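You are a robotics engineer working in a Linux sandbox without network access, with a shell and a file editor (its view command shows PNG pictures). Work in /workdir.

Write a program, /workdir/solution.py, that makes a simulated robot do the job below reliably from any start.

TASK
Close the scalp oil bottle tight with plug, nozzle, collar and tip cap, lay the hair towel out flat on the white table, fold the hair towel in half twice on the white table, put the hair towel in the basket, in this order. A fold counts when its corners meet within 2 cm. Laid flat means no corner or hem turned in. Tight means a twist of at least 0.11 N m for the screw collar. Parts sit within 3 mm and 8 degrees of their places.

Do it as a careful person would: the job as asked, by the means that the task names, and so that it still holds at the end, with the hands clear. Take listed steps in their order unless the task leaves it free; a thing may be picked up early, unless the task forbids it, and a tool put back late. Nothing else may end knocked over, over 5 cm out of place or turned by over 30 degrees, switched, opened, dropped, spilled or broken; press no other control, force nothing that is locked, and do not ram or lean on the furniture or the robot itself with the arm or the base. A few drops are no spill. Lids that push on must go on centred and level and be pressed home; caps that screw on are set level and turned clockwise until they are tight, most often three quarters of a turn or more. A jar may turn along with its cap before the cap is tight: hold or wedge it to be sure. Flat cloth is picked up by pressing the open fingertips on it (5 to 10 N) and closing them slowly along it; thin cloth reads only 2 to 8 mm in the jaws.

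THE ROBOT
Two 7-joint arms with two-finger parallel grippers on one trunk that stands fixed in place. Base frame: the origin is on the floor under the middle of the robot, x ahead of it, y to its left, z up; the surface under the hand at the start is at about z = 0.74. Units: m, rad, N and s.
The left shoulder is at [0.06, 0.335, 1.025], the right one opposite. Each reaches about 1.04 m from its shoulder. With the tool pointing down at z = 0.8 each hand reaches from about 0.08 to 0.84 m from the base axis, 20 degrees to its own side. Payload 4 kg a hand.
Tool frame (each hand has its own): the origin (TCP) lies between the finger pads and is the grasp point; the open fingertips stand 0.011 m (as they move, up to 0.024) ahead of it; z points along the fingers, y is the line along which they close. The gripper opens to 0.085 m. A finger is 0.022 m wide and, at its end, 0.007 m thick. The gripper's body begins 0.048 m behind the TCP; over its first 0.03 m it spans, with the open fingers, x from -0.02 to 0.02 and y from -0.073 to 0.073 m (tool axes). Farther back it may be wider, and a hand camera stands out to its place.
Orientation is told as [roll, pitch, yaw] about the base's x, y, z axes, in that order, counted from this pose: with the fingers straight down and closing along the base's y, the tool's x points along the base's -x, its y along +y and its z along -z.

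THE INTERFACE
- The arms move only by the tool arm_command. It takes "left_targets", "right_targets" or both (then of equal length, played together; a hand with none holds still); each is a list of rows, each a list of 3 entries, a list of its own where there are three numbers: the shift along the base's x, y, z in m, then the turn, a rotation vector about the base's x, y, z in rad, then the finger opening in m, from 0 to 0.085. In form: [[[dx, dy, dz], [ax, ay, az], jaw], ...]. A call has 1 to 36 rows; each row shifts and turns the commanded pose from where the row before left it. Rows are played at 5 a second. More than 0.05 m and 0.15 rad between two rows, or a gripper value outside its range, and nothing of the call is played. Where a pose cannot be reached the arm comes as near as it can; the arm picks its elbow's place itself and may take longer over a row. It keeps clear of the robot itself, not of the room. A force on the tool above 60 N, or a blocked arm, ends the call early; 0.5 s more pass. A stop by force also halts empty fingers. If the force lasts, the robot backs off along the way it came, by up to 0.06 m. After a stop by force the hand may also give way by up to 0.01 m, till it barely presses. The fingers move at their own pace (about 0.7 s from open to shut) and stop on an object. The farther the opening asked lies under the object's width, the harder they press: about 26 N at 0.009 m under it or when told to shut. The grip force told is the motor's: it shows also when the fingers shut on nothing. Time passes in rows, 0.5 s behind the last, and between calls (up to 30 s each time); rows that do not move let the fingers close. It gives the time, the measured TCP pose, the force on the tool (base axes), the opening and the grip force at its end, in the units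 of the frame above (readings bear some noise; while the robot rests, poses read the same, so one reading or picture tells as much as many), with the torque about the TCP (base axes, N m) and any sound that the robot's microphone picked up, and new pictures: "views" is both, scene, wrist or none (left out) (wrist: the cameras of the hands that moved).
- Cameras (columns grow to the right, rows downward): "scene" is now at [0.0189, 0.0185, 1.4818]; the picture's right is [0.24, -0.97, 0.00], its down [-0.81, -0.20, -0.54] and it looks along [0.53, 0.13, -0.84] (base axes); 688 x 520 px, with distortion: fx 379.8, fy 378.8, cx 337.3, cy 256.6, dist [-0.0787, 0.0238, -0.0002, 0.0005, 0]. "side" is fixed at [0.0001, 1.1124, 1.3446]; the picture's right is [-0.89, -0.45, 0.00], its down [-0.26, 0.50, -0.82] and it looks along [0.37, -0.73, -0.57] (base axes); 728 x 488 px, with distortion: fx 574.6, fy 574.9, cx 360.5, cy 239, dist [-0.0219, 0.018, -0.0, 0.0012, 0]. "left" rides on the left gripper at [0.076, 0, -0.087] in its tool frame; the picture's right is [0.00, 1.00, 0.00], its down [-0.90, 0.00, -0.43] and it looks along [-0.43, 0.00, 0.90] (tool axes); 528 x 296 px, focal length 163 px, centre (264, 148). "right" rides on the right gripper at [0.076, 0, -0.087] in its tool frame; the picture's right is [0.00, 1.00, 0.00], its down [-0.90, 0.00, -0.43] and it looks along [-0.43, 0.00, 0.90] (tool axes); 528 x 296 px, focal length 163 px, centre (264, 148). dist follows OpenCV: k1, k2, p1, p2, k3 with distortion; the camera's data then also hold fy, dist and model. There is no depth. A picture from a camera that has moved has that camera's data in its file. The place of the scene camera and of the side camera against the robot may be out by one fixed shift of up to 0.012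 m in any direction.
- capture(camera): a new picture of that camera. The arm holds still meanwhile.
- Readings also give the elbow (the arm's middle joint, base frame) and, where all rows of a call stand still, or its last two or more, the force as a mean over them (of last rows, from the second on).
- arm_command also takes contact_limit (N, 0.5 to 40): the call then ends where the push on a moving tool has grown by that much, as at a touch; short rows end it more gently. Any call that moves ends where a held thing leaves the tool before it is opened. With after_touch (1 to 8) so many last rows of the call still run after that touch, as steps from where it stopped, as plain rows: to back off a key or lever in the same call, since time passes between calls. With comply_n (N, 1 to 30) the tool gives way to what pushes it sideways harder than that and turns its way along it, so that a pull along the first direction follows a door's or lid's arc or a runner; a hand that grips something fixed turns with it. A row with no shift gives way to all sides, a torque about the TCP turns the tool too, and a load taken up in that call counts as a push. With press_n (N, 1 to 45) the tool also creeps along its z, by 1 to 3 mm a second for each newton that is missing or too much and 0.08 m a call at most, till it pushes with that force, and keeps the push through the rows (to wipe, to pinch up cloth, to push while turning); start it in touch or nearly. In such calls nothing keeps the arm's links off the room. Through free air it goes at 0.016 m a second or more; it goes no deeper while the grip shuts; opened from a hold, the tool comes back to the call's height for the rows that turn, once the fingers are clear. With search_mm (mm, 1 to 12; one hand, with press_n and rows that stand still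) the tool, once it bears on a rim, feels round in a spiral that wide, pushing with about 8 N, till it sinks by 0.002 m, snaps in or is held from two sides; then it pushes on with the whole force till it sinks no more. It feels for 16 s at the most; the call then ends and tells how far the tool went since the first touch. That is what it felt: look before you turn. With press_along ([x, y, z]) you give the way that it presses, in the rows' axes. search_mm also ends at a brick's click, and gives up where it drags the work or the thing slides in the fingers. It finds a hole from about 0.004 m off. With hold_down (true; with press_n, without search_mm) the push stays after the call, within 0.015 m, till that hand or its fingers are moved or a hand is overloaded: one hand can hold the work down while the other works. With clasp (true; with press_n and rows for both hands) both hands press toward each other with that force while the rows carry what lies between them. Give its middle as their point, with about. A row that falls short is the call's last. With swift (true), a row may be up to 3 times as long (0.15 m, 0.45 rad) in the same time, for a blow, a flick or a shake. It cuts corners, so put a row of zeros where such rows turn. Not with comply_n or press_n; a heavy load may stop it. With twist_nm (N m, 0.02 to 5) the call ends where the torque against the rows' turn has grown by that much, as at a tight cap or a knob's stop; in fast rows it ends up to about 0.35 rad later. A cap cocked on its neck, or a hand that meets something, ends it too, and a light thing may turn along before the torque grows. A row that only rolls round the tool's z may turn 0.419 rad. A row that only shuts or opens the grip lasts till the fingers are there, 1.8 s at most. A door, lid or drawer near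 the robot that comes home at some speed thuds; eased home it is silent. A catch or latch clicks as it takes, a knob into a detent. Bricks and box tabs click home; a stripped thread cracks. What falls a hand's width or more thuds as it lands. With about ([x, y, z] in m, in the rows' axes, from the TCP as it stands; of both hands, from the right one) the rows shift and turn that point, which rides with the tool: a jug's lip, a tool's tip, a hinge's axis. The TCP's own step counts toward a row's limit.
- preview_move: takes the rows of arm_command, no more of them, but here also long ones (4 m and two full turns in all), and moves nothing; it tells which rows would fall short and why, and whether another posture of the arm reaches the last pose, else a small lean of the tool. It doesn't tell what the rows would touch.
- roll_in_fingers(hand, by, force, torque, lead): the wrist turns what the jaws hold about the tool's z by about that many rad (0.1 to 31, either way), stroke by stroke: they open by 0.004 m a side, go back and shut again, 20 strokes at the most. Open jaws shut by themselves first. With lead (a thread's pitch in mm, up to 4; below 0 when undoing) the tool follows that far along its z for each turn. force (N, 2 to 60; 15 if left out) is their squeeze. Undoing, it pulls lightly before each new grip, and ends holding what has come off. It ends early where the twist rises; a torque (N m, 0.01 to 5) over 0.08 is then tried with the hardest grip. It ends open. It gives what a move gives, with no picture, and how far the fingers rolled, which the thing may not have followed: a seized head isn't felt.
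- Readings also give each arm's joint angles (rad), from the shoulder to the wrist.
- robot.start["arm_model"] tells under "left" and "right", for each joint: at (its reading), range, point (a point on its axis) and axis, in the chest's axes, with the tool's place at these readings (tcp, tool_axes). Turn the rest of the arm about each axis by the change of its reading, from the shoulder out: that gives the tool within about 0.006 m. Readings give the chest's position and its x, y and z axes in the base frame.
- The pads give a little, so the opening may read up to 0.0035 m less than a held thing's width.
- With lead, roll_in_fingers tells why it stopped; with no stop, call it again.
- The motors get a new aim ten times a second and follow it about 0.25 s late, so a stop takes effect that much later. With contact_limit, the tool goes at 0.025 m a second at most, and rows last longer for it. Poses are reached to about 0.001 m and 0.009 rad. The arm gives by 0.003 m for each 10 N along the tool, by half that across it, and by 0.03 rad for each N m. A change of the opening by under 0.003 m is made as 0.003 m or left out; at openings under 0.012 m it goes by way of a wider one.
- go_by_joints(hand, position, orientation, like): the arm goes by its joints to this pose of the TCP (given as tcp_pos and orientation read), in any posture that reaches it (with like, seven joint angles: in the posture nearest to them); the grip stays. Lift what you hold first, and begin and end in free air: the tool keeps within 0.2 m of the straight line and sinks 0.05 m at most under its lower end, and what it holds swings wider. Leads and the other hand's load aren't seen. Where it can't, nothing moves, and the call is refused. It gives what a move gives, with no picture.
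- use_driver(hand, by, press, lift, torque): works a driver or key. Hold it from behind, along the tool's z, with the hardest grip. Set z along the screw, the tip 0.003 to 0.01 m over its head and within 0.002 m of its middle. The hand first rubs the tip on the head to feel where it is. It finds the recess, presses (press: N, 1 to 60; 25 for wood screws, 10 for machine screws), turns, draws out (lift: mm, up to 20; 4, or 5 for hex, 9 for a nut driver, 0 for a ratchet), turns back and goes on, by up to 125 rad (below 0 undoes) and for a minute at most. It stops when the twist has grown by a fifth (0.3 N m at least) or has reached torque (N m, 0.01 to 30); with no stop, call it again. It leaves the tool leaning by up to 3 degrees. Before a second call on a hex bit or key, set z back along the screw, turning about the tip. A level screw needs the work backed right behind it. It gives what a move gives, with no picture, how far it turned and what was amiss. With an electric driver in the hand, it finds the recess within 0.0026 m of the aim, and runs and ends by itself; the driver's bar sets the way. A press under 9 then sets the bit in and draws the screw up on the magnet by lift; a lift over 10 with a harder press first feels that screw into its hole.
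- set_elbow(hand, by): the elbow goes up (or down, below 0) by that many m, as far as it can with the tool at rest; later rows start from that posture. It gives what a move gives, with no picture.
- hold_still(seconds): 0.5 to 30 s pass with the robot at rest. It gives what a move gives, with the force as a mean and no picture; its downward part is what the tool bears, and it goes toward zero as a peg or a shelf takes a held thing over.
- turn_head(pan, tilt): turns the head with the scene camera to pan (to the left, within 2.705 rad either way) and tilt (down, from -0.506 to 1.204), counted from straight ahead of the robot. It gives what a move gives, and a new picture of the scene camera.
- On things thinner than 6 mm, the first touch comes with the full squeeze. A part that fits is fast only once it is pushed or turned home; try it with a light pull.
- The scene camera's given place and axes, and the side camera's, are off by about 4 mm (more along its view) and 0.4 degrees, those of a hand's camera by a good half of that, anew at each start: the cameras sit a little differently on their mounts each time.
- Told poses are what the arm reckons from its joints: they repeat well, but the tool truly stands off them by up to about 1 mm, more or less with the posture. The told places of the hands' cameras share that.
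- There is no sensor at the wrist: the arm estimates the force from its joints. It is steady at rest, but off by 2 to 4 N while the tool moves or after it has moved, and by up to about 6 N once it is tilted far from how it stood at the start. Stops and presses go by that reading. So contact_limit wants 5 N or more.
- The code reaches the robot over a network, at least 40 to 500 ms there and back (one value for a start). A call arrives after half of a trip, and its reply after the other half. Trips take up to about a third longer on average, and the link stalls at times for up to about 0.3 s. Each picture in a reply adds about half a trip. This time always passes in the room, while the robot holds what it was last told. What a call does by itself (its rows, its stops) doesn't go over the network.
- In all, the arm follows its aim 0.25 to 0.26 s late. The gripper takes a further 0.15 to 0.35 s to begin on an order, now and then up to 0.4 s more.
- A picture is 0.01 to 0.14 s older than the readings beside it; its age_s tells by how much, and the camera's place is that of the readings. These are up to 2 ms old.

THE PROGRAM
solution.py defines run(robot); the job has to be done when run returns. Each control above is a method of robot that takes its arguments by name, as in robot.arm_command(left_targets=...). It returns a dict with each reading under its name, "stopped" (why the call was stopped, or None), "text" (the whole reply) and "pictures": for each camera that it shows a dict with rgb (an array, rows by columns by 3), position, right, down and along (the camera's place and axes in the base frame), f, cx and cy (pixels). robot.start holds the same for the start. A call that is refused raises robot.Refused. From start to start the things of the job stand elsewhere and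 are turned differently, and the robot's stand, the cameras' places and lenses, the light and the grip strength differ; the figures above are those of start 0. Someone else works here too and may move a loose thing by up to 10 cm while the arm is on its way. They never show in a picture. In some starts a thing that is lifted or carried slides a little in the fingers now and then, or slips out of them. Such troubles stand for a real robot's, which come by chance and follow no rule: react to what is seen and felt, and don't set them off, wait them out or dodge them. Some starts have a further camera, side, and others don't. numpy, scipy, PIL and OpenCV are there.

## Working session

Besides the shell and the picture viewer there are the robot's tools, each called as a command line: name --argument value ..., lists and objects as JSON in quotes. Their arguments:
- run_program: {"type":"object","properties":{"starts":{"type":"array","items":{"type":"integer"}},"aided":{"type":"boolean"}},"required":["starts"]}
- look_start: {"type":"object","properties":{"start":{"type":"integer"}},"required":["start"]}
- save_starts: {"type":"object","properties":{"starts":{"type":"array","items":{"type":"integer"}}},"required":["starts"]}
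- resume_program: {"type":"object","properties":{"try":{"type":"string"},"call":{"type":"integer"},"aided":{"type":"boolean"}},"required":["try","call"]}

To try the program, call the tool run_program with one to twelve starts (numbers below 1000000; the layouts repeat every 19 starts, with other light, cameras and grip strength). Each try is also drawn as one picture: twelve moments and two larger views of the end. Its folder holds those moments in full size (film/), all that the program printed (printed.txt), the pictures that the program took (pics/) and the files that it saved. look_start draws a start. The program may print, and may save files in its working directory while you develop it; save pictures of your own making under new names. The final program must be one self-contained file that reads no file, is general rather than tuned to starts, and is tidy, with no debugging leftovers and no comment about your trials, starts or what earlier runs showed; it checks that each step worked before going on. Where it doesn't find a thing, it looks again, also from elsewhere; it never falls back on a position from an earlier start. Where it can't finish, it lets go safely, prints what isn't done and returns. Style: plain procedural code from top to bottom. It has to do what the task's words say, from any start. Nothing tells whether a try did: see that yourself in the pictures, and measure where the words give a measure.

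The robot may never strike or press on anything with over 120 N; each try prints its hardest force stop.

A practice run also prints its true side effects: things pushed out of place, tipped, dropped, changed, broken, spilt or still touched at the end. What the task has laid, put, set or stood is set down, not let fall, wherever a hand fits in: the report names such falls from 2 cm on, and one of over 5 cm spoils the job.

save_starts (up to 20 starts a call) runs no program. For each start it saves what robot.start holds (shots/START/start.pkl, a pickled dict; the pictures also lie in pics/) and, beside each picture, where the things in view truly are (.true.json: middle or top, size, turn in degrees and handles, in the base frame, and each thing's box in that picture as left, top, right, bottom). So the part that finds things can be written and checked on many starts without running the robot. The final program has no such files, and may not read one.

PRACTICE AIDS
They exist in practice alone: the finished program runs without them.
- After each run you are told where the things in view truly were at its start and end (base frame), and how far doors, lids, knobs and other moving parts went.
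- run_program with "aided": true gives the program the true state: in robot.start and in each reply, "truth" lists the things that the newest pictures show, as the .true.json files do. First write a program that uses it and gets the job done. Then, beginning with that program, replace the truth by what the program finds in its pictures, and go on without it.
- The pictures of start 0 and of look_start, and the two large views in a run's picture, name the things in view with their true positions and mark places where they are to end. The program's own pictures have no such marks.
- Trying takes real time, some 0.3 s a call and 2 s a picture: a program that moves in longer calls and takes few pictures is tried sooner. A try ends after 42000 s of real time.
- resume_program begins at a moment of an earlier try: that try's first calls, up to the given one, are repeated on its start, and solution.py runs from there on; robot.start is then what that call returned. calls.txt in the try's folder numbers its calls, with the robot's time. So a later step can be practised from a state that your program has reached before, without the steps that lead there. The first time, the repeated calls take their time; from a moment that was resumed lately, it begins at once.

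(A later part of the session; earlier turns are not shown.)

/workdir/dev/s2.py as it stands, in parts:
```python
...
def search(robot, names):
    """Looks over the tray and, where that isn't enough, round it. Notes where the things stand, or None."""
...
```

```bash
cd /workdir && cat dev/s2.py dev/s3.py
```

```text
# Moving the hands

def note(reply):
    """Keeps a reply's readings, takes the colour cast off its pictures and puts their cameras where they truly sit."""
    now.update(reply)
    now["pictures"] = {hand: dict(picture) for hand, picture in (reply.get("pictures") or {}).items() if hand in HANDS}
    for hand, picture in now["pictures"].items():
        picture["rgb"] = 200 * np.minimum(picture["rgb"] / whites[hand], 255 / whites[hand].max())
        picture["axes"] = np.array([picture["right"], picture["down"], picture["along"]])
        picture["position"] = picture["position"] + mounts[hand] @ picture["axes"]
    watch(reply)
    return now


def tcp(hand):
    return np.array(now[hand + "_tcp_pos"], float)


def width(hand):
    return now[hand + "_width"]


def holds(hand):
    return width(hand) > jaws[hand] + 0.0015


def tool_axes(pose):
    """A pose is x, y, z, the yaw of the upright tool, and its lean about the base's x and y."""
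    return rot([pose[4], pose[5], 0]) @ rot([0, 0, pose[3]]) @ DOWN


def easy_yaw(hand, xy):
    """The yaw at which the last joint stands in the middle of its range."""
    return heading(np.asarray(xy[:2]) - SHOULDER[hand][:2]) - np.pi


def pose_of(hand):
    axes = Rotation.from_euler("xyz", now[hand + "_orientation"]).as_matrix() @ DOWN
    lean = np.cross([0, 0, -1], axes[:, 2])
    lean = unit(lean) * np.arctan2(np.linalg.norm(lean), -axes[2, 2])
    wound = now[hand + "_joint angles"][6] * (-1 if hand == "left" else 1)
    yaw = nearest_turn(heading(-(rot(-lean) @ axes)[:, 0]), easy_yaw(hand, tcp(hand)) + wound)
    return np.array([*tcp(hand), yaw, lean[0], lean[1]])


def reachable(hand, pose):
    upper, fore, wrist = 0.421, 0.314, 0.31
    fingers = tool_axes(pose)[:, 2]
    line = pose[:3] - wrist * fingers - SHOULDER[hand]
    span = np.linalg.norm(line)
    if not 0.252 < span < stretch[hand]:
        return False
    line /= span
    along = (upper ** 2 - fore ** 2 + span ** 2) / (2 * span)
    elbow = along * line + np.sqrt(upper ** 2 - along ** 2) * unit(np.array([0, 0, 1]) - line[2] * line)
    return (span * line - elbow) @ fingers / fore > np.cos(1.8)


def upright(xy, z, yaw):
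    return np.array([xy[0], xy[1], z, yaw, 0, 0])


def shifted(pose, dx=0.0, dy=0.0, dz=0.0):
    return pose + np.array([dx, dy, dz, 0, 0, 0])


def pose_at(hand, point, yaw=None):
    """The pose at a point, leaning from or to the shoulder no more than the reach asks for."""
    out = toward(easy_yaw(hand, point) + np.pi)
    yaw = easy_yaw(hand, point) if yaw is None else yaw
    way = 1 if np.linalg.norm(np.add(point, [0, 0, 0.31]) - SHOULDER[hand]) > 0.26 else -1
    for angle in way * np.arange(0, 1.6, 0.02):
        pose = np.array([*point, yaw, angle * out[1], -angle * out[0]])
        if reachable(hand, pose):
            break
    return pose


def level_pose(hand, point, yaw):
    """The pose at a point with both fingertips at one height: it leans only about the line along which they close."""
    out = easy_yaw(hand, point) + np.pi
    way = nearest_turn(yaw, out, np.pi)
    for lean in sorted(np.arange(-0.3, 0.62, 0.02), key=abs):
        twist = np.sign(out - way) * np.clip(2 * lean, 0, min(abs(out - way), 0.25))
        x, y = toward(way + twist)
        pose = np.array([*point, yaw + twist, lean * y, -lean * x])
        if reachable(hand, pose):
            return pose
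    return pose_at(hand, point, yaw)


def raised(hand):
    here = pose_of(hand)
    return pose_at(hand, (*here[:2], max(here[2], CLEAR)), here[3])


def aside(hand):
    return pose_at(hand, (0.46, place["towel"][1] + (0.48 if hand == "left" else -0.36), 1.02))


def row(first, second, jaw):
    turn = Rotation.from_matrix(tool_axes(second) @ tool_axes(first).T).as_rotvec()
    return [(second - first)[:3].tolist(), turn.tolist(), float(jaw)]


def still(jaw, count=1):
    return [[[0, 0, 0], [0, 0, 0], float(jaw)] for _ in range(count)]


def play(robot, rows, views="none", **options):
    count = len(next(iter(rows.values())))
    for first in range(0, count, 36):
        part = {hand + "_targets": own[first:first + 36] for hand, own in rows.items()}
        note(robot.arm_command(**part, views=views, **options))
        jaws.update({hand: own[first:first + 36][-1][2] for hand, own in rows.items()})
        if now["stopped"]:
            break
    return now


def travel(robot, paths, step=0.045, jaw=None, **options):
    """Takes each hand through its list of poses; the hands pass their n-th poses together."""
    at = {hand: pose_of(hand) for hand in paths}
    rows = {hand: [] for hand in paths}
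    for leg in zip(*paths.values()):
        goals = dict(zip(paths, leg))
        need = max(max(np.linalg.norm(goals[hand][:3] - at[hand][:3]) / step,
                       np.linalg.norm(goals[hand][3:] - at[hand][3:]) / 0.135) for hand in paths)
        for hand in paths:
            poses = np.linspace(at[hand], goals[hand], max(1, int(np.ceil(need))) + 1)
            rows[hand] += [row(a, b, jaws[hand] if jaw is None else jaw) for a, b in zip(poses, poses[1:])]
        at = goals
    play(robot, rows, **options)
    shortfall(at, options)
    return now


def move(robot, hand, *poses, **options):
    return travel(robot, {hand: poses}, **options)


def twisted(hand):
    return abs(now[hand + "_joint angles"][2]) > 1.2 or now[hand + "_joint angles"][1] < -0.2


def by_joints(robot, hand, pose, like=None):
    """Takes a free hand to a pose by the joints, in the posture like these or with the elbow over the line to the wrist."""
    way, easy = -1 if hand == "left" else 1, easy_yaw(hand, pose)
    like = like or [way * (easy + np.pi), 0.4, 0.0, 1.4, 0.0, 1.35, way * (pose[3] - easy)]
    orientation = Rotation.from_matrix(tool_axes(pose) @ DOWN).as_euler("xyz")
    try:
        note(robot.go_by_joints(hand=hand, position=pose[:3].tolist(), orientation=orientation.tolist(), like=like))
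        show("by joints", hand)
    except robot.Refused as refusal:
        print("The", hand, "arm keeps its posture:", refusal)


def swing_elbow(robot, hand, by):
    try:
        note(robot.set_elbow(hand=hand, by=by))
        log("elbow", now[hand + "_elbow"])
    except robot.Refused as refusal:
        print("The", hand, "elbow stays where it is:", refusal)


def look(robot, poses):
    """Lifts the free hands, takes them to poses and gives their cameras' pictures."""
    travel(robot, {hand: [raised(hand), pose] for hand, pose in poses.items()}, jaw=OPEN, views="wrist")
    astray = [hand for hand in HANDS[::-1] if hand in poses and (twisted(hand) or np.linalg.norm(tcp(hand) - poses[hand][:3]) > 0.05)]
    for hand in astray:
        by_joints(robot, hand, poses[hand])
    if astray:
        play(robot, {hand: still(OPEN) for hand in poses}, views="wrist")
    return now["pictures"]


# Finding things

def survey(robot):
    """Finds the towel, the table's edge, the tray and the basket from high above, and picks the places to work at."""
    for hand in HANDS:
        picture = robot.start["pictures"][hand]
        whites[hand], mounts[hand] = table_colour(picture["rgb"]), mount_error(picture)
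    note(robot.start)
    for x, y in ((0.5, 0.28), (0.58, 0.4), (0.42, 0.18)):
        poses = {"left": pose_at("left", (x, y, 1.16), -np.pi), "right": pose_at("right", (x, y - 0.48, 1.14), -np.pi)}
        for hand in filter(twisted, HANDS):
            by_joints(robot, hand, poses[hand])
        pictures = look(robot, poses)
        heap = towel_outline(pictures["left"], np.array([x, y - 0.1]), TABLE + 0.02)
        if heap is None:
            continue
        edge = front_edge(pictures["left"], heap.mean(0))
        tray = find_dish(pictures["left"], DISHES["tray"], heap.mean(0) + [0, 0.3], 0.8)
        basket = find_dish(pictures["right"], DISHES["basket"], heap.mean(0) - [0, 0.33], 0.64)
        if edge and tray and basket:
            place.update(heap=heap, edge=edge, tray=tray, basket=basket, towel=np.array([edge + 0.25, basket[0][1] + 0.327]))
            return True
    return False


def outside(name, xy):
    """How far a place lies outside the rim of the tray or the basket; below 0 inside it."""
    middle, turn = place[name]
    return (np.abs(spun(xy - middle, -turn)) - np.array(DISHES[name]["sides"]) / 2).max()


def foot_at(xy):
    return TRAY_FLOOR if outside("tray", xy) < 0 else TABLE


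def search(robot, names):
    """Looks over the tray and, where that isn't enough, round it. Notes where the things stand, or None."""
    place.update(dict.fromkeys(names))
    for offset in ((0, 0), (-0.07, -0.14), (0.08, -0.1), (-0.03, 0.12)):
        middle = place["tray"][0] + offset
        picture = look(robot, {"left": pose_at("left", (middle[0] - 0.04, middle[1], 0.96), -np.pi)})["left"]
        for name in names:
            if place[name] is None:
                place[name] = find_round(picture, ROUND[name], TRAY_FLOOR, middle, 0.3)
        if all(place[name] is not None for name in names):
            return True
    return False


def look_down(robot, xy, z, yaw):
    """The left camera's picture from 0.15 m straight above a point."""
    here, pose = pose_of("left"), upright(xy + LENS[0] * toward(yaw), z + 0.15 + LENS[2], yaw)
    far = np.linalg.norm(here[:2] - pose[:2]) > 0.02 or abs(here[3] - yaw) > 0.1
    over = [upright(here, max(here[2], CLEAR), here[3]), upright(pose, CLEAR, yaw)] if far else []
    return move(robot, "left", *over, pose, jaw=0.05, views="wrist")["pictures"]["left"]


def clear_yaw(name):
    """The yaw at which the left hand keeps clear of the bottle and the other parts while it looks at a thing and grips it."""
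    others = [place[other] for other in PARTS if other != name and place[other] is not None]

    def room(yaw):
        ahead, side = toward(yaw), across(toward(yaw))
        spans = ((LENS[0], 0.06), (0, 0.06), (-LENS[0], 0.04))
        hand = [along * ahead + way * half * side for along, half in spans for way in (-1, 0, 1)]
        fingers = [way * (ROUND[name]["width"] / 2 + 0.013) * side for way in (-1, 1)]
        return min(least_gap(place[name] + hand, place["bottle"]) - 0.04, least_gap(place[name] + fingers, others) - 0.025, 0.025)

    return max(place["yaw"] + np.arange(0, 4.5, 0.2), key=room) if name in PARTS else place["yaw"]


def locate(robot, name):
    """Measures an upright thing from straight above, and searches anew if it has moved. Gives the hand's yaw, or None."""
    thing = ROUND[name]
    for _ in range(6):
        if place[name] is None and not search(robot, [name]):
            break
        guess, foot, yaw = place[name], foot_at(place[name]), clear_yaw(name)
        picture = look_down(robot, guess, foot + thing["ring"][0], yaw)
        place[name] = find_round(picture, thing, foot, guess, 0.12)
        if place[name] is not None and np.linalg.norm(place[name] - guess) < 0.007:
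            place[name], share = round_middle(picture, thing, foot, place[name])
            measured(name, place[name], share)
            if share > 0.3:
                return yaw
            place[name] = None
    return None


# The bottle

def tips_ahead(opening):
    """How far the fingertips stand ahead of the TCP at an opening."""
    return float(np.interp(opening, [0, 0.015, 0.03, 0.05, 0.06, OPEN], [0.024, 0.0238, 0.023, 0.0205, 0.019, 0.011]))


def grip_height(name):
    """The height of the TCP over the foot of a held thing."""
    return ROUND[name]["tips"] + tips_ahead(ROUND[name]["width"])


def has(hand, name):
    return holds(hand) and abs(width(hand) - ROUND[name]["width"]) < 0.0045


def release(robot, name):
    play(robot, {"left": still(ROUND[name]["width"] + 0.016)})
    move(robot, "left", raised("left"), step=0.03)


def pick(robot, name):
    """Grips a thing from above with the left hand and lifts it a little.

    On the closed bottle the fingers stay wider than the nozzle, so that they can't drag it over if the collar slips out."""
    for _ in range(3):
        yaw = locate(robot, name)
        if yaw is None:
            break
        xy, z = place[name], foot_at(place[name]) + grip_height(name)
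        jaw = ROUND[name]["width"] + 0.018
        move(robot, "left", upright(xy, tcp("left")[2], yaw), upright(xy, z + 0.008, yaw), step=0.025, jaw=jaw)
        if not now["stopped"]:
            move(robot, "left", upright(xy, z, yaw))
            play(robot, {"left": still(0.023 if name == "closed bottle" else 0)})
            show("gripped " + name, "left")
        if has("left", name):
            move(robot, "left", upright(xy, z + 0.006, yaw), step=0.003)
            if has("left", name):
                return True
        release(robot, name)
    return False


def set_down(robot, name, xy):
    """Lowers the held thing till it stands, and lets it go."""
    z, yaw = foot_at(xy) + grip_height(name), pose_of("left")[3]
    move(robot, "left", upright(xy, z + 0.004, yaw), step=0.01)
    move(robot, "left", upright(xy, z - 0.002, yaw), step=0.003, contact_limit=6)
    release(robot, name)
    place[name] = xy


def carry_bottle(robot, name, goal):
    """Carries the bottle to a place, round the parts and the towel, just over the table and with a step over the tray's rim."""
    others = [place[part] for part in PARTS if place[part] is not None] + list(place["heap"][::10])
    for _ in range(4):
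        if not pick(robot, name):
            break
        start, yaw = place[name], pose_of("left")[3]

        def way(via):
            return np.vstack([np.linspace(a, b, 2 + int(np.linalg.norm(b - a) / 0.014))[1:] for a, b in ((start, via), (via, goal))])

        ways = map(way, grid((start + goal) / 2, 0.2, 0.02).reshape(-1, 2))
        best = max(ways, key=lambda points: min(least_gap(points, others), 0.055) - 0.0007 * len(points))
        feet = [np.interp(abs(outside("tray", xy)), [0.033, 0.048], [TABLE + 0.018, foot_at(xy) + 0.006]) for xy in best]
        move(robot, "left", *[upright(xy, foot + grip_height(name), yaw) for xy, foot in zip(best, feet)])
        peek(robot, "carried", name)
        if has("left", name) and not now["stopped"]:
            set_down(robot, name, goal)
            where(robot, "left", goal)
            return True
        release(robot, name)
        place[name] = tcp("left")[:2]
    return False


def holding_poses():
    """The right hand's pose round the bottle, nearly level, and the pose from which it gets there."""
    way, lean = toward(place["yaw"]), np.radians(85)
    hold = np.array([*(place["bottle"] - 0.006 * way), TABLE + 0.048, place["yaw"] + np.pi, lean * way[1], -lean * way[0]])
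    return hold, shifted(hold, *(-0.09 * way))


def hold_bottle(robot):
    """Grips the bottle's body from the side with the right hand."""
    for _ in range(3):
        if locate(robot, "bottle") is None:
            break
        back = holding_poses()[1]
        by_joints(robot, "right", shifted(back, dz=0.12), LEVEL_ARM)
        move(robot, "right", shifted(back, dz=0.12), back, jaw=OPEN)
        seen = place["bottle"]
        if locate(robot, "bottle") is not None and np.linalg.norm(place["bottle"] - seen) < 0.01:
            move(robot, "right", holding_poses()[0], step=0.02)
            play(robot, {"right": still(0)})
            show("holding", "right")
            if has("right", "bottle"):
                return True
            play(robot, {"right": still(OPEN)})
        move(robot, "right", back, shifted(back, dz=0.12))
    return False


def top_is(robot, name):
    """Whether the held bottle shows this part on top; notes where its axis stands."""
    thing = ROUND[name]
    foot, (z, radius) = TABLE + thing["seat"], thing["disc"]
    picture = look_down(robot, place["bottle"], foot + thing["ring"][0], place["yaw"])
    middle, share = round_middle(picture, thing, foot, place["bottle"])
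    circle = middle + 0.8 * radius * toward(np.arange(24) * np.pi / 12).T
    coloured = within(tones(sample(picture, circle, foot + z)), thing["tones"]).mean()
    measured("top " + name, middle, share, coloured)
    if share > 0.3:
        place["bottle"] = middle
    return share > 0.3 and coloured > 0.4


def set_on_bottle(robot, name):
    """Lowers the held part onto the bottle, and feels for its seat where it doesn't sink in by itself.

    A part that has slid in the fingers leaves the hand standing a little higher."""
    lead_in = {"plug": 0.0075, "nozzle": 0.003, "collar": 0.0095, "cap": 0.0075}[name]
    home, neck, yaw = TABLE + ROUND[name]["seat"] + grip_height(name), place["bottle"], place["yaw"]
    over = home + (0.06 if name == "collar" else 0.018)
    move(robot, "left", raised("left"), upright(neck, max(CLEAR, over), yaw), upright(neck, over + 0.005, yaw), step=0.035)
    peek(robot, "brought", name)
    if not has("left", name):
        return False
    move(robot, "left", upright(neck, over, yaw))
    move(robot, "left", upright(neck, home - 0.002, yaw), step=0.004, contact_limit=6)
    show("touch %.1f" % (1000 * (tcp("left")[2] - home)), "left")
    play(robot, {"left": still(0, 3)}, press_n=9)
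    show("light %.1f" % (1000 * (tcp("left")[2] - home)), "left")
    if tcp("left")[2] > home + lead_in:
        play(robot, {"left": still(0, 4)}, press_n=12, search_mm=4)
        show("search %.1f" % (1000 * (tcp("left")[2] - home)), "left")
    return has("left", name) and tcp("left")[2] < home + lead_in + 0.006


def press_home(robot, name):
    """Presses the held plug or cap till it snaps, if need be with the shut fingertips on its top."""
    snapped = "snap" in play(robot, {"left": still(0, 8)}, press_n=26)["text"]
    show("pressed %.1f" % (1000 * (tcp("left")[2] - TABLE - ROUND[name]["seat"] - grip_height(name))), "left")
    release(robot, name)
    if snapped:
        return True
    top = upright(place["bottle"], TABLE + ROUND[name]["seat"] + ROUND[name]["height"] + tips_ahead(0), place["yaw"])
    play(robot, {"left": still(0)})
    move(robot, "left", shifted(top, dz=0.012), step=0.02)
    move(robot, "left", top, step=0.004, contact_limit=6)
    snapped = "snap" in play(robot, {"left": still(0, 10)}, press_n=45)["text"]
    gap = tcp("left")[2] - top[2]
    show("thumb %.1f" % (1000 * gap), "left")
    move(robot, "left", raised("left"), step=0.02)
    return snapped or gap < 0.0015


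def screw_tight(robot, name):
    """Turns the collar clockwise till it stands the twist asked for."""
    for _ in range(4):
        tight = "rose to the torque" in note(robot.roll_in_fingers(hand="left", by=14.0, force=15, torque=0.2, lead=3))["text"]
        show("rolled %.1f" % (1000 * (tcp("left")[2] - TABLE - ROUND[name]["seat"] - grip_height(name))), "left")
        if tight:
            break
    release(robot, name)
    return tight


def fit(robot, name):
    """Takes a part from where it stands, puts it on the held bottle and makes it fast."""
    for _ in range(3):
        if not pick(robot, name):
            break
        if set_on_bottle(robot, name):
            fast = {"plug": press_home, "collar": screw_tight, "cap": press_home}.get(name)
            if fast is None:
                release(robot, name)
            if (fast is None or fast(robot, name)) and top_is(robot, name):
                place[name] = None
                return True
            break
        if holds("left"):
            move(robot, "left", raised("left"), upright(place[name], CLEAR, clear_yaw(name)), step=0.035)
            set_down(robot, name, place[name])
        else:
            place[name] = None
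        top_is(robot, ("bottle", *PARTS)[PARTS.index(name)])
    return False


def close_bottle(robot):
    """Closes the bottle where both hands reach it, between the towel and the tray, and stands it back in its place."""
    if not search(robot, ("bottle", *PARTS)):
        print("The bottle or one of its parts is not to be seen.")
        return False
    home = place["bottle"]
    spot = np.array([place["edge"] + 0.07, place["towel"][1] + 0.203])
    place["yaw"] = heading(spot - SHOULDER["right"][:2]) - 2 * np.pi
    if not (carry_bottle(robot, "bottle", spot) and hold_bottle(robot)):
        return False
    top_is(robot, "bottle")
    closed = all(fit(robot, name) for name in PARTS)
    back = holding_poses()[1]
    play(robot, {"right": still(OPEN)})
    move(robot, "right", back, shifted(back, dz=0.12))
    by_joints(robot, "right", aside("right"))
    place["closed bottle"], place["yaw"] = place["bottle"], heading(home - spot) - np.pi
    return closed and carry_bottle(robot, "closed bottle", home)
```

```bash
cd /workdir && cat tools/t45.py; cat dev/dbg2.py; ls runs/067_start212; cat runs/067_start212/*.txt | head -40; python3 tools/t45.py 057 058 059 065 066 | cut -c1-200
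```

```text
# layer corners after fold 2, relative to the bottom one, with the aim
import re,sys,glob,numpy as np
A=[]
for r in sys.argv[1:]:
  for d in sorted(glob.glob('/workdir/runs/%s_start*'%r)):
    try: L=open(d+'/log.txt').read().split('\n')
    except OSError: continue
    for i,l in enumerate(L):
        if not l.startswith('FOLD2'): continue
        lk=next(x for x in L[i::-1] if re.match(r'\s+look \d+ \S+ ',x))
        if '[[' not in lk: continue
        c=np.array(eval(re.findall(r'\[\[.*?\]\]',lk)[0])); c=c[np.argsort(c[:,2],kind='stable')]
        j=max(k for k in range(i) if L[k].startswith('AIM'))
        car=[x for x in L[:j] if x.startswith('carry')][-1]
        w=[float(x) for x in re.findall(r'\], (0\.\d+), \[',car)]
        pw=[float(re.search(r' w (\S+)',x)[1]) for x in L[max(0,j-20):j] if x.startswith('pinched')][-1]
        cd=[x for x in L[:j] if x.strip().startswith('carried')][-1]
        tc=eval(car[car.index('['):])[1][0]
        cc=np.array(eval(re.findall(r'\[\[.*?\]\]',cd)[0])); cc=cc[np.argsort(cc[:,2])][2:]
        last=eval(L[j+1][L[j+1].index('['):])[1][0] if L[j+1].startswith('carry') else eval(next(x for x in L[j:] if x.startswith('carry')).split(' ',2)[2])[1][0]
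        rel=c[1:,:2]-c[0,:2]; sp=np.linalg.norm(c[:,None,:2]-c[:,:2],axis=2).max()
        short=np.interp(w[1],[.0058,.0064],[26.5,31])
        print(d.split('/')[-1].replace('_start',' '),rel.tolist(),'sp',round(sp),'w',round(pw*1e3,1),round(w[1]*1e3,1),'short %.1f'%short,'held',(cc-np.array(tc[:3])*1e3).round().astype(int).tolist(),'tcp-L1',(np.array(last[:2])*1e3-c[0,:2]).round().astype(int).tolist())
        A.append(np.r_[rel.ravel(),w[1]*1e3,short])
A=np.array(A); np.save('v/fold2.npy',A); print(len(A),np.median(A,0),A.std(0).round(1))
def spreads(dx,dy,d1=0):
    c=np.zeros((len(A),4,2)); c[:,1:]=A[:,:6].reshape(-1,3,2); c[:,2:]+=[dx,dy]
    c[:,1,1]+=d1; c[:,3,1]+=d1
    return np.linalg.norm(c[:,:,None]-c[:,None],axis=3).max((1,2))
for d1 in (-2,0,2):
 for dx in (-4,-2,0,2):
  print(d1,dx,[(dy,round(spreads(dx,dy,d1).mean(),1),int((spreads(dx,dy,d1)>20).sum())) for dy in (-2,0,2,3,4,6)])


import time
T0 = time.time()
V = {"peek": True, "miss": {}, "thumb": False, "beyond1": (0.037, 0.047), "land1": ((0.075, 0.135), (0.03, 0.09), (0, 0.062)), "sweep1": None,
     "pinch2": (0.06, 11, 0.034, 0.06), "depth2": 0.014, "off2": ((0.0057, 0.0064), (0.026, 0.031)), "land2": ((0.06, 0.1), (0.03, 0.07), (0.008, 0.052), (0, 0.043)),
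     "pinch4": (0.066, 15, 0.047, 0.24), "land4": ((0.155, 0.074), (0.165, 0.064)), "depth4": 0.018, "lead": 0.002, "wait": 9, "shift": 0.0115, "meet": 0.0185, "slant": 0.43, "bias": 0.002, "back2": 0.003}
LOG = open("log.txt", "w")
known = {}
count = [0]


def log(*what):
    print(*what, file=LOG, flush=True)


def brief(reply):
    return [l[:200] for l in reply.get("text", "").split("\n") if l and not any(l.startswith(k) for k in ("clock", "left_", "right_", "chest", "head", "left joints", "right joints"))]


def truth(name):
    return next((t for t in now.get("truth") or [] if name in t["name"]), None)


def watch(reply):
    if reply.get("stopped"):
        log("STOP", reply["clock"], reply["stopped"], *brief(reply))
    elif any("heard" in l for l in brief(reply)):
        log("SOUND", reply["clock"], *brief(reply))
    if not reply.get("pictures"):
        now["truth"] = None
    if time.time() - T0 > V.get("cap", 1e9):
        V["cap"] = 1e9
        raise TimeoutError("dev cap")


def shortfall(at, options):
    for hand, goal in at.items():
        miss = pose_of(hand) - goal
        if not now["stopped"] and (np.linalg.norm(miss[:3]) > 0.006 or np.linalg.norm(miss[3:]) > 0.05):
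            log("SHORT", now["clock"], hand, goal.round(3).tolist(), miss.round(3).tolist(), now[hand + "_joint angles"], *brief(now))


def show(tag, *hands):
    for hand in hands:
        log(tag, "t", now["clock"], "r", round(time.time() - T0), hand[0], pose_of(hand).round(4).tolist(), "F", now[hand + "_force"], "w", now[hand + "_width"], now[hand + "_finger_force"], *brief(now))


def measured(name, xy, share, coloured=None):
    key = {"bottle": "scalp oil bottle", "closed bottle": "collar", "cap": "tip cap"}.get(name.replace("top ", ""), name.replace("top ", ""))
    t = truth(key)
    log("measured", name, now["clock"], xy.round(4), "share", round(share, 2), coloured, t and ("err", ((xy - t["centre"][:2]) * 1000).round(1).tolist(), "z", t["centre"][2]))


def corners(tag):
    t = truth("hair towel")
    log("  ", tag, now["clock"], t and (np.array(t["own_corners"]) * 1000).round().astype(int).tolist(), t and t["lies_open"], "top", t and t["top_z"])
    return t and np.array(t["own_corners"])


def carried(hold, options):
    log("carry", now["clock"], [(pose_of(hand).round(3).tolist(), width(hand), now[hand + "_force"]) for hand in hold])
    if options.get("views"):
        corners("carried")


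def seen(outline, picture, middle, z):
    count[0] += 1
    steps = np.arange(-0.4, 0.4, CELL)
    xy = np.stack(np.meshgrid(middle[0] - steps, middle[1] - steps, indexing="ij"), -1)
    im = np.nan_to_num(sample(picture, xy, z)).clip(0, 255).astype(np.uint8)[..., ::-1].copy()
    px = lambda p: tuple(int(round(v)) for v in ((middle - p[:2] + 0.4) / CELL)[::-1])
    c = corners("look %d" % count[0])
    if outline is not None:
        for tip in tips_of(outline):
            cv2.circle(im, px(tip["xy"]), 4, (0, 0, 255), 1)
        log("   quad", (four_corners(outline) * 1000).round().astype(int).tolist(), "tips", [(t["xy"].round(3).tolist(), round(float(t["angle"]), 2)) for t in tips_of(outline)], "hems", [(round(h["body"], 1), round(float(h["flaw"]), 3)) for h in straight_hems(outline)])
    if c is not None:
        for p in c:
            cv2.circle(im, px(p), 2, (255, 0, 255), -1)
    cv2.imwrite("look%02d.png" % count[0], im)


def peek(robot, tag, name):
    key = {"bottle": "scalp oil bottle", "closed bottle": "scalp oil bottle", "cap": "tip cap"}.get(name, name)
    t = next((t for t in robot.capture(camera="left").get("truth") or [] if key in t["name"]), None) if V["peek"] else None
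    log("peek", tag, name, now["clock"], width("left"), t and ((t["centre"] - tcp("left") + [0, 0, grip_height(name) - ROUND[name]["height"] / 2 if "bottle" not in name else grip_height(name) - .05]) * 1000).round(1), t and t["tilt"])




def where(robot, camera, goal=None):
    t = next((t for t in robot.capture(camera=camera).get("truth") or [] if "scalp oil bottle" in t["name"]), None) if V["peek"] else None
    log("where", camera, now["clock"], goal, t and t["centre"], t and t["tilt"])
calls.txt
film
film.png
pics
printed.txt
solution.py
1 5.9 s arm_command
2 10.5 s arm_command
3 15.0 s arm_command
4 17.3 s arm_command
5 18.3 s arm_command
6 20.2 s arm_command
7 21.4 s arm_command
8 25.4 s arm_command
9 26.2 s arm_command
10 27.5 s arm_command
11 28.7 s arm_command
12 30.3 s arm_command
13 31.7 s arm_command
14 42.2 s go_by_joints
15 43.6 s arm_command
16 44.4 s arm_command
17 46.1 s arm_command
18 48.3 s arm_command
19 49.1 s arm_command
20 57.0 s arm_command
21 58.9 s arm_command
22 59.7 s arm_command
23 60.9 s arm_command
24 61.9 s arm_command
25 69.7 s arm_command
26 70.9 s arm_command
27 71.7 s arm_command
28 73.5 s arm_command
29 74.8 s arm_command
30 76.9 s arm_command
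31 78.6 s arm_command
32 79.8 s arm_command
33 81.2 s arm_command
34 84.5 s arm_command
35 86.4 s arm_command
36 87.2 s arm_command
37 88.6 s arm_command
38 89.6 s arm_command
39 93.6 s arm_command
40 94.4 s arm_command
057 100 [[-1, 7], [0, 13], [7, -3]] sp 17 w 6.8 4.8 short 26.5 held [[-21, -1, -9], [-26, 2, -5]] tcp-L1 [25, -26]
057 101 [[-1, 12], [7, 7], [4, 2]] sp 12 w 7.3 5.1 short 26.5 held [[-15, -3, -24], [-24, 2, -4]] tcp-L1 [26, -17]
057 102 [[-3, 9], [-3, 8], [2, -8]] sp 18 w 6.4 4.8 short 26.5 held [[-23, -1, -8], [-26, 2, -3]] tcp-L1 [26, -19]
057 103 [[-1, 8], [0, 18], [-1, 10]] sp 18 w 8.6 6.6 short 31.0 held [[-27, -3, -22], [-22, 2, 8]] tcp-L1 [27, -21]
057 104 [[-7, 5], [-2, 7], [-4, -14]] sp 21 w 10.8 10.4 short 31.0 held [[-21, -3, -15], [-26, -4, -10]] tcp-L1 [25, -23]
057 105 [[2, 14], [0, 10], [6, 6]] sp 14 w 7.6 6.0 short 28.0 held [[-25, 2, -5], [-22, -2, -3]] tcp-L1 [26, -23]
057 106 [[-2, 16], [0, 9], [13, 4]] sp 19 w 7.6 4.8 short 26.5 held [[-18, -1, -10], [-27, 1, -5]] tcp-L1 [30, -11]
057 107 [[-2, 14], [3, 17], [6, 10]] sp 17 w 6.4 6.1 short 28.8 held [[-14, -3, -22], [-24, 2, -2]] tcp-L1 [25, -16]
057 108 [[2, 15], [6, 11], [4, 8]] sp 15 w 6.5 5.7 short 26.5 held [[-25, 1, -8], [-19, -2, -6]] tcp-L1 [28, -12]
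057 109 [[-1, 12], [-1, 8], [-2, -2]] sp 14 w 6.7 5.1 short 26.5 held [[-15, -4, -24], [-26, 1, -6]] tcp-L1 [22, -21]
057 110 [[2, 12], [7, 13], [9, -2]] sp 16 w 6.7 4.8 short 26.5 held [[-20, -1, -9], [-27, 2, -5]] tcp-L1 [27, -25]
057 99 [[-2, 11], [3, 5], [2, -3]] sp 15 w 7.1 6.0 short 28.0 held [[-14, -3, -23], [-25, 3, -6]] tcp-L1 [27, -21]
058 111 [[-3, 10], [-4, 5], [-7, -8]] sp 18 w 6.8 5.6 short 26.5 held [[-23, -2, -8], [-26, 2, -5]] tcp-L1 [20, -22]
058 112 [[-1, -18], [1, -5], [8, -4]] sp 18 w 7.2 6.7 short 31.0 held [[-14, -3, -21], [-25, 2, -6]] tcp-L1 [21, -35]
058 113 [[-3, 14], [-4, 13], [3, -4]] sp 19 w 8.4 5.5 short 26.5 held [[-20, -1, -13], [-27, 2, -7]] tcp-L1 [23, -18]
058 114 [[-1, 11], [-2, 11], [9, -6]] sp 20 w 7.4 5.1 short 26.5 held [[-19, -1, -9], [-27, 3, -6]] tcp-L1 [26, -23]
058 115 [[-4, 16], [-7, 8], [-1, 0]] sp 16 w 6.4 5.2 short 26.5 held [[-12, -2, -8], [-24, -2, -6]] tcp-L1 [21, -16]
058 116 [[-2, 11], [-2, 7], [1, 0]] sp 11 w 6.4 5.6 short 26.5 held [[-15, -3, -23], [-26, 3, -6]] tcp-L1 [24, -22]
058 117 [[-3, 14], [-2, 10], [2, -1]] sp 16 w 7.9 4.8 short 26.5 held [[-24, 1, -6], [-14, -1, -6]] tcp-L1 [22, -17]
058 118 [[-1, 12], [-4, 15], [-1, 13]] sp 16 w 9.5 6.6 short 31.0 held [[-13, -3, -6], [-28, 4, -3]] tcp-L1 [23, -23]
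058 119 [[-1, 10], [-1, 9], [7, 3]] sp 11 w 5.9 5.3 short 26.5 held [[-20, -2, -9], [-28, 1, -5]] tcp-L1 [24, -31]
058 120 [[-6, 8], [-1, 10], [3, -8]] sp 18 w 6.3 4.8 short 26.5 held [[-19, -1, -11], [-20, 2, -3]] tcp-L1 [20, -22]
058 121 [[-2, 13], [-1, 10], [9, -2]] sp 19 w 7.2 5.5 short 26.5 held [[-24, 2, -9], [-16, -1, -9]] tcp-L1 [25, -17]
058 122 [[-4, 14], [-4, 6], [9, 1]] sp 18 w 7.5 5.1 short 26.5 held [[-17, -2, -7], [-26, 1, -6]] tcp-L1 [26, -16]
059 123 [[-1, 14], [-2, 26], [10, 25]] sp 27 w 8.4 6.3 short 30.2 held [[-22, 2, 10], [4, -2, 11]] tcp-L1 [24, -15]
059 124 [[-2, 12], [-3, 10], [3, 6]] sp 12 w 6.8 5.3 short 26.5 held [[-24, 1, -5], [-12, -2, -1]] tcp-L1 [21, -25]
059 125 [[-6, 12], [-9, 13], [-2, 5]] sp 16 w 7.6 6.8 short 31.0 held [[-17, -2, 8], [-21, 1, 15]] tcp-L1 [17, -25]
059 126 [[-3, 9], [-5, 8], [1, -9]] sp 18 w 7.2 6.8 short 31.0 held [[-18, -1, -10], [-22, 0, 12]] tcp-L1 [21, -29]
059 127 [[-2, 13], [0, 19], [10, 11]] sp 19 w 6.1 5.7 short 26.5 held [[-18, -1, -4], [-26, 2, 4]] tcp-L1 [26, -19]
059 128 [[-3, 11], [-1, 18], [3, 10]] sp 18 w 5.9 5.5 short 26.5 held [[-23, -1, -2], [-26, 2, 2]] tcp-L1 [21, -23]
059 129 [[-1, 11], [-10, 26], [8, -48]] sp 76 w 5.1 5.1 short 26.5 held [[-11, -1, 6], [-23, 1, 9]] tcp-L1 [19, -17]
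059 130 [[-2, 13], [-2, 15], [5, 7]] sp 15 w 7.7 7.2 short 31.0 held [[-21, -2, -19], [-23, -1, 8]] tcp-L1 [24, -21]
059 131 [[-1, 11], [-2, 18], [2, 10]] sp 18 w 9.2 7.3 short 31.0 held [[-22, -3, -18], [-23, 0, 10]] tcp-L1 [21, -27]
059 132 [[-2, 16], [-2, 15], [3, 7]] sp 16 w 6.4 4.8 short 26.5 held [[-20, -1, -10], [-27, 2, -8]] tcp-L1 [24, -14]
059 133 [[-4, 8], [-2, 24], [-5, 6]] sp 24 w 8.8 7.6 short 31.0 held [[-14, -2, -7], [-25, -9, 10]] tcp-L1 [22, -26]
059 134 [[-5, 11], [-3, 10], [-2, -6]] sp 17 w 6.3 4.8 short 26.5 held [[-22, -2, -9], [-26, 1, -6]] tcp-L1 [22, -23]
065 147 [[-1, 10], [-2, 11], [5, -5]] sp 17 w 6.0 5.2 short 26.5 held [[-18, -1, -9], [-25, 2, -5]] tcp-L1 [21, -24]
065 148 [[0, 11], [-6, 6], [-2, -4]] sp 15 w 8.0 6.0 short 28.0 held [[-15, -3, -24], [-27, 3, -7]] tcp-L1 [19, -30]
065 149 [[-2, 10], [0, 4], [-4, -11]] sp 21 w 7.2 5.2 short 26.5 held [[-15, -3, -22], [-26, 2, -8]] tcp-L1 [22, -22]
065 149 [[0, 10], [-1, 9], [5, -10]] sp 21 w 6.4 5.2 short 26.5 held [[-22, -1, -19], [-24, -1, -3]] tcp-L1 [25, -18]
065 150 [[-5, 10], [-4, 9], [0, -1]] sp 12 w 6.7 5.1 short 26.5 held [[-25, 1, -5], [-19, -2, -5]] tcp-L1 [22, -21]
065 151 [[-4, 13], [-4, 3], [-8, -8]] sp 21 w 8.6 6.5 short 31.0 held [[-15, -4, -23], [-26, 2, -5]] tcp-L1 [20, -21]
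065 152 [[1, 15], [1, 10], [8, 2]] sp 15 w 7.0 5.6 short 26.5 held [[-19, -1, -7], [-26, 2, -6]] tcp-L1 [25, -16]
065 156 [[-1, 15], [-2, 10], [-2, 1]] sp 15 w 8.1 6.0 short 28.0 held [[-15, -3, -25], [-24, 3, -7]] tcp-L1 [21, -16]
065 158 [[-3, 9], [-3, 6], [10, -4]] sp 18 w 7.2 4.8 short 26.5 held [[-17, -1, -9], [-25, 1, -6]] tcp-L1 [25, -21]
065 158 [[-3, 13], [-4, 12], [1, 10]] sp 13 w 8.5 6.4 short 31.0 held [[-5, -2, -7], [-26, 3, -6]] tcp-L1 [22, -27]
065 160 [[-4, 13], [-2, 12], [2, -2]] sp 16 w 6.8 5.2 short 26.5 held [[-21, -1, -9], [-26, 2, -5]] tcp-L1 [24, -18]
065 160 [[-2, 12], [-1, 9], [6, -8]] sp 22 w 6.8 4.8 short 26.5 held [[-22, 0, -19], [-27, 2, -7]] tcp-L1 [27, -18]
065 173 [[-1, 11], [-3, 5], [6, -7]] sp 19 w 7.9 4.9 short 26.5 held [[-17, -1, -8], [-26, 1, -6]] tcp-L1 [25, -20]
065 176 [[0, 13], [5, 21], [10, 5]] sp 22 w 5.9 4.3 short 26.5 held [[-21, 0, -19], [-24, 1, -7]] tcp-L1 [24, -18]
065 183 [[-2, 10], [2, 13], [7, 5]] sp 13 w 6.4 6.0 short 28.0 held [[-19, -1, -5], [-24, 2, 1]] tcp-L1 [25, -22]
066 161 [[-3, 11], [-3, 7], [0, -4]] sp 15 w 6.7 6.3 short 30.2 held [[-15, -3, -23], [-25, 2, -5]] tcp-L1 [20, -26]
066 162 [[-4, 9], [-8, 4], [-6, -4]] sp 13 w 8.1 6.0 short 28.0 held [[-23, -2, -11], [-29, 3, -5]] tcp-L1 [21, -29]
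066 164 [[1, 8], [-4, 5], [-2, -14]] sp 22 w 8.0 5.7 short 26.5 held [[-17, -2, -25], [-25, 3, -7]] tcp-L1 [25, -25]
066 165 [[-4, 10], [-4, 5], [-3, -3]] sp 13 w 7.3 5.6 short 26.5 held [[-13, -4, -24], [-25, 2, -7]] tcp-L1 [21, -20]
066 171 [[-5, 13], [-3, 8], [-6, -7]] sp 20 w 6.8 4.7 short 26.5 held [[-19, 0, -17], [-25, 2, -7]] tcp-L1 [20, -19]
066 174 [[0, 15], [-2, 11], [7, 0]] sp 17 w 8.0 5.5 short 26.5 held [[-18, -1, -8], [-28, 2, -6]] tcp-L1 [25, -13]
066 175 [[-2, 12], [-4, 10], [1, -7]] sp 19 w 6.3 4.8 short 26.5 held [[-20, -1, -9], [-27, 2, -4]] tcp-L1 [22, -25]
066 177 [[-3, 9], [-7, 7], [7, -8]] sp 21 w 6.6 4.7 short 26.5 held [[-19, -1, -9], [-27, 2, -6]] tcp-L1 [23, -25]
066 178 [[-3, 8], [-3, 6], [5, -6]] sp 16 w 5.9 5.6 short 26.5 held [[-20, -1, -9], [-27, 2, -6]] tcp-L1 [26, -23]
066 185 [[-1, 13], [-6, 6], [6, -1]] sp 16 w 7.5 4.7 short 26.5 held [[-11, -2, -8], [-25, -2, -5]] tcp-L1 [19, -21]
066 192 [[2, 7], [-2, 1], [-6, -13]] sp 22 w 8.0 7.6 short 31.0 held [[-20, -6, -23], [-27, 1, -5]] tcp-L1 [24, -30]
066 195 [[-2, 8], [1, 5], [0, -3]] sp 11 w 8.9 6.5 short 31.0 held [[-18, -3, -23], [-25, 2, -7]] tcp-L1 [22, -36]
63 [-2.  11.  -2.  10.   3.  -2.   5.5 26.5] [1.9 4.4 3.3 5.6 5.  9.5 1.  1.8]
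-2 -4 [(-2, np.float64(18.8), 19), (0, np.float64(18.4), 17), (2, np.float64(18.4), 19), (3, np.float64(18.6), 20), (4, np.float64(19.0), 20), (6, np.float64(20.0), 22)]
-2 -2 [(-2, np.float64(18.7), 20), (0, np.float64(18.3), 17), (2, np.float64(18.2), 18), (3, np.float64(18.4), 18), (4, np.float64(18.7), 19), (6, np.float64(19.6), 22)]
-2 0 [(-2, np.float64(18.9), 22), (0, np.float64(18.3), 17), (2, np.float64(18.1), 16), (3, np.float64(18.3), 18), (4, np.float64(18.6), 18), (6, np.float64(19.5), 23)]
-2 2 [(-2, np.float64(19.3), 26), (0, np.float64(18.6), 19), (2, np.float64(18.3), 16), (3, np.float64(18.4), 18), (4, np.float64(18.7), 18), (6, np.float64(19.6), 23)]
0 -4 [(-2, np.float64(18.7), 17), (0, np.float64(18.0), 14), (2, np.float64(18.0), 14), (3, np.float64(18.1), 15), (4, np.float64(18.5), 14), (6, np.float64(19.5), 18)]
0 -2 [(-2, np.float64(18.7), 18), (0, np.float64(18.0), 14), (2, np.float64(17.8), 13), (3, np.float64(17.9), 12), (4, np.float64(18.1), 13), (6, np.float64(19.1), 17)]
0 0 [(-2, np.float64(18.9), 21), (0, np.float64(18.1), 14), (2, np.float64(17.8), 11), (3, np.float64(17.8), 12), (4, np.float64(18.0), 13), (6, np.float64(18.9), 18)]
0 2 [(-2, np.float64(19.3), 25), (0, np.float64(18.5), 16), (2, np.float64(18.0), 12), (3, np.float64(18.0), 13), (4, np.float64(18.2), 13), (6, np.float64(19.0), 18)]
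2 -4 [(-2, np.float64(18.9), 15), (0, np.float64(18.2), 11), (2, np.float64(18.0), 11), (3, np.float64(18.2), 12), (4, np.float64(18.5), 11), (6, np.float64(19.3), 15)]
2 -2 [(-2, np.float64(18.9), 18), (0, np.float64(18.2), 11), (2, np.float64(17.9), 10), (3, np.float64(18.0), 9), (4, np.float64(18.2), 10), (6, np.float64(18.9), 14)]
2 0 [(-2, np.float64(19.1), 21), (0, np.float64(18.3), 11), (2, np.float64(18.0), 8), (3, np.float64(18.0), 9), (4, np.float64(18.1), 10), (6, np.float64(18.8), 15)]
2 2 [(-2, np.float64(19.5), 25), (0, np.float64(18.7), 15), (2, np.float64(18.3), 9), (3, np.float64(18.2), 10), (4, np.float64(18.2), 10), (6, np.float64(18.8), 15)]
```

```bash
cd /workdir && cat > tools/t46.py <<'EOF'
# corners after fold 1, fold 2 and in the basket, by layer
import re,sys,glob,numpy as np
A=[]
cs=lambda s: np.array(eval(re.findall(r'\[\[.*?\]\]',s)[0]))
for r in sys.argv[1:]:
  for d in sorted(glob.glob('/workdir/runs/%s_start*'%r)):
    try: L=open(d+'/log.txt').read().split('\n')
    except OSError: continue
    for i,l in enumerate(L):
        if not l.startswith('FOLD2'): continue
        isl=lambda x: re.match(r'\s+look \d+ \S+ \[\[',x)
        c=cs(next(x for x in L[i::-1] if isl(x))); order=np.argsort(c[:,2],kind='stable'); c=c[order]
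        j=max(k for k in range(i) if L[k].startswith('FOLD1'))
        f=cs(next(x for x in L[j::-1] if isl(x)))[order]
        st=next((re.search(r'STAGGER (\[.*?\])',x)[1] for x in L[i:i+12] if 'STAGGER' in x),None)
        k=next((k for k in range(i,len(L)) if 'in basket? ' in L[k] and 'False' not in L[k] and float(L[k].split()[-1])<0.03),None)
        nxt=next((k for k in range(i+1,len(L)) if L[k].startswith('FOLD1')),len(L))
        b=cs(next(x for x in L[k::-1] if isl(x)))[order] if k and k<nxt else None
        sp=lambda c: round(np.linalg.norm(c[:,None,:2]-c[:,:2],axis=2).max())
        rel=lambda c:(c[1:,:2]-c[0,:2]).tolist()
        print(d.split('/')[-1].replace('_start',' '),''.join(map(str,order)),'f1 L',(f[1]-f[0]).tolist(),'R',(f[2]-f[3]).tolist(),'| f2',rel(c),sp(c),'L3-L4',(c[2]-c[3]).tolist(),'seen',st,'| bk',b is not None and (rel(b),sp(b)))
        A.append(np.r_[(f[1]-f[0])[:2],(f[2]-f[3])[:2],(c[1]-c[0])[:2],(c[2]-c[3])[:2],(c[2]-c[1])[:2]])
A=np.array(A); ok=np.abs(A).max(1)<30; A=A[ok]
np.set_printoptions(precision=2,suppress=True,linewidth=200)
print('f1Lx f1Ly f1Rx f1Ry 21x 21y 34x 34y 32x 32y'); print(A.mean(0)); print(A.std(0)); print(np.corrcoef(A.T))
EOF
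python3 tools/t46.py 057 058 059 065 066 | cut -c1-230
```

```text
Traceback (most recent call last):
  File "/workdir/tools/t46.py", line 16, in <module>
    k=next((k for k in range(i,len(L)) if 'in basket? ' in L[k] and 'False' not in L[k] and float(L[k].split()[-1])<0.03),None)
  File "/workdir/tools/t46.py", line 16, in <genexpr>
    k=next((k for k in range(i,len(L)) if 'in basket? ' in L[k] and 'False' not in L[k] and float(L[k].split()[-1])<0.03),None)
                                                                                            ~~~~~^^^^^^^^^^^^^^^^^^
ValueError: could not convert string to float: 'np.True_)'
```

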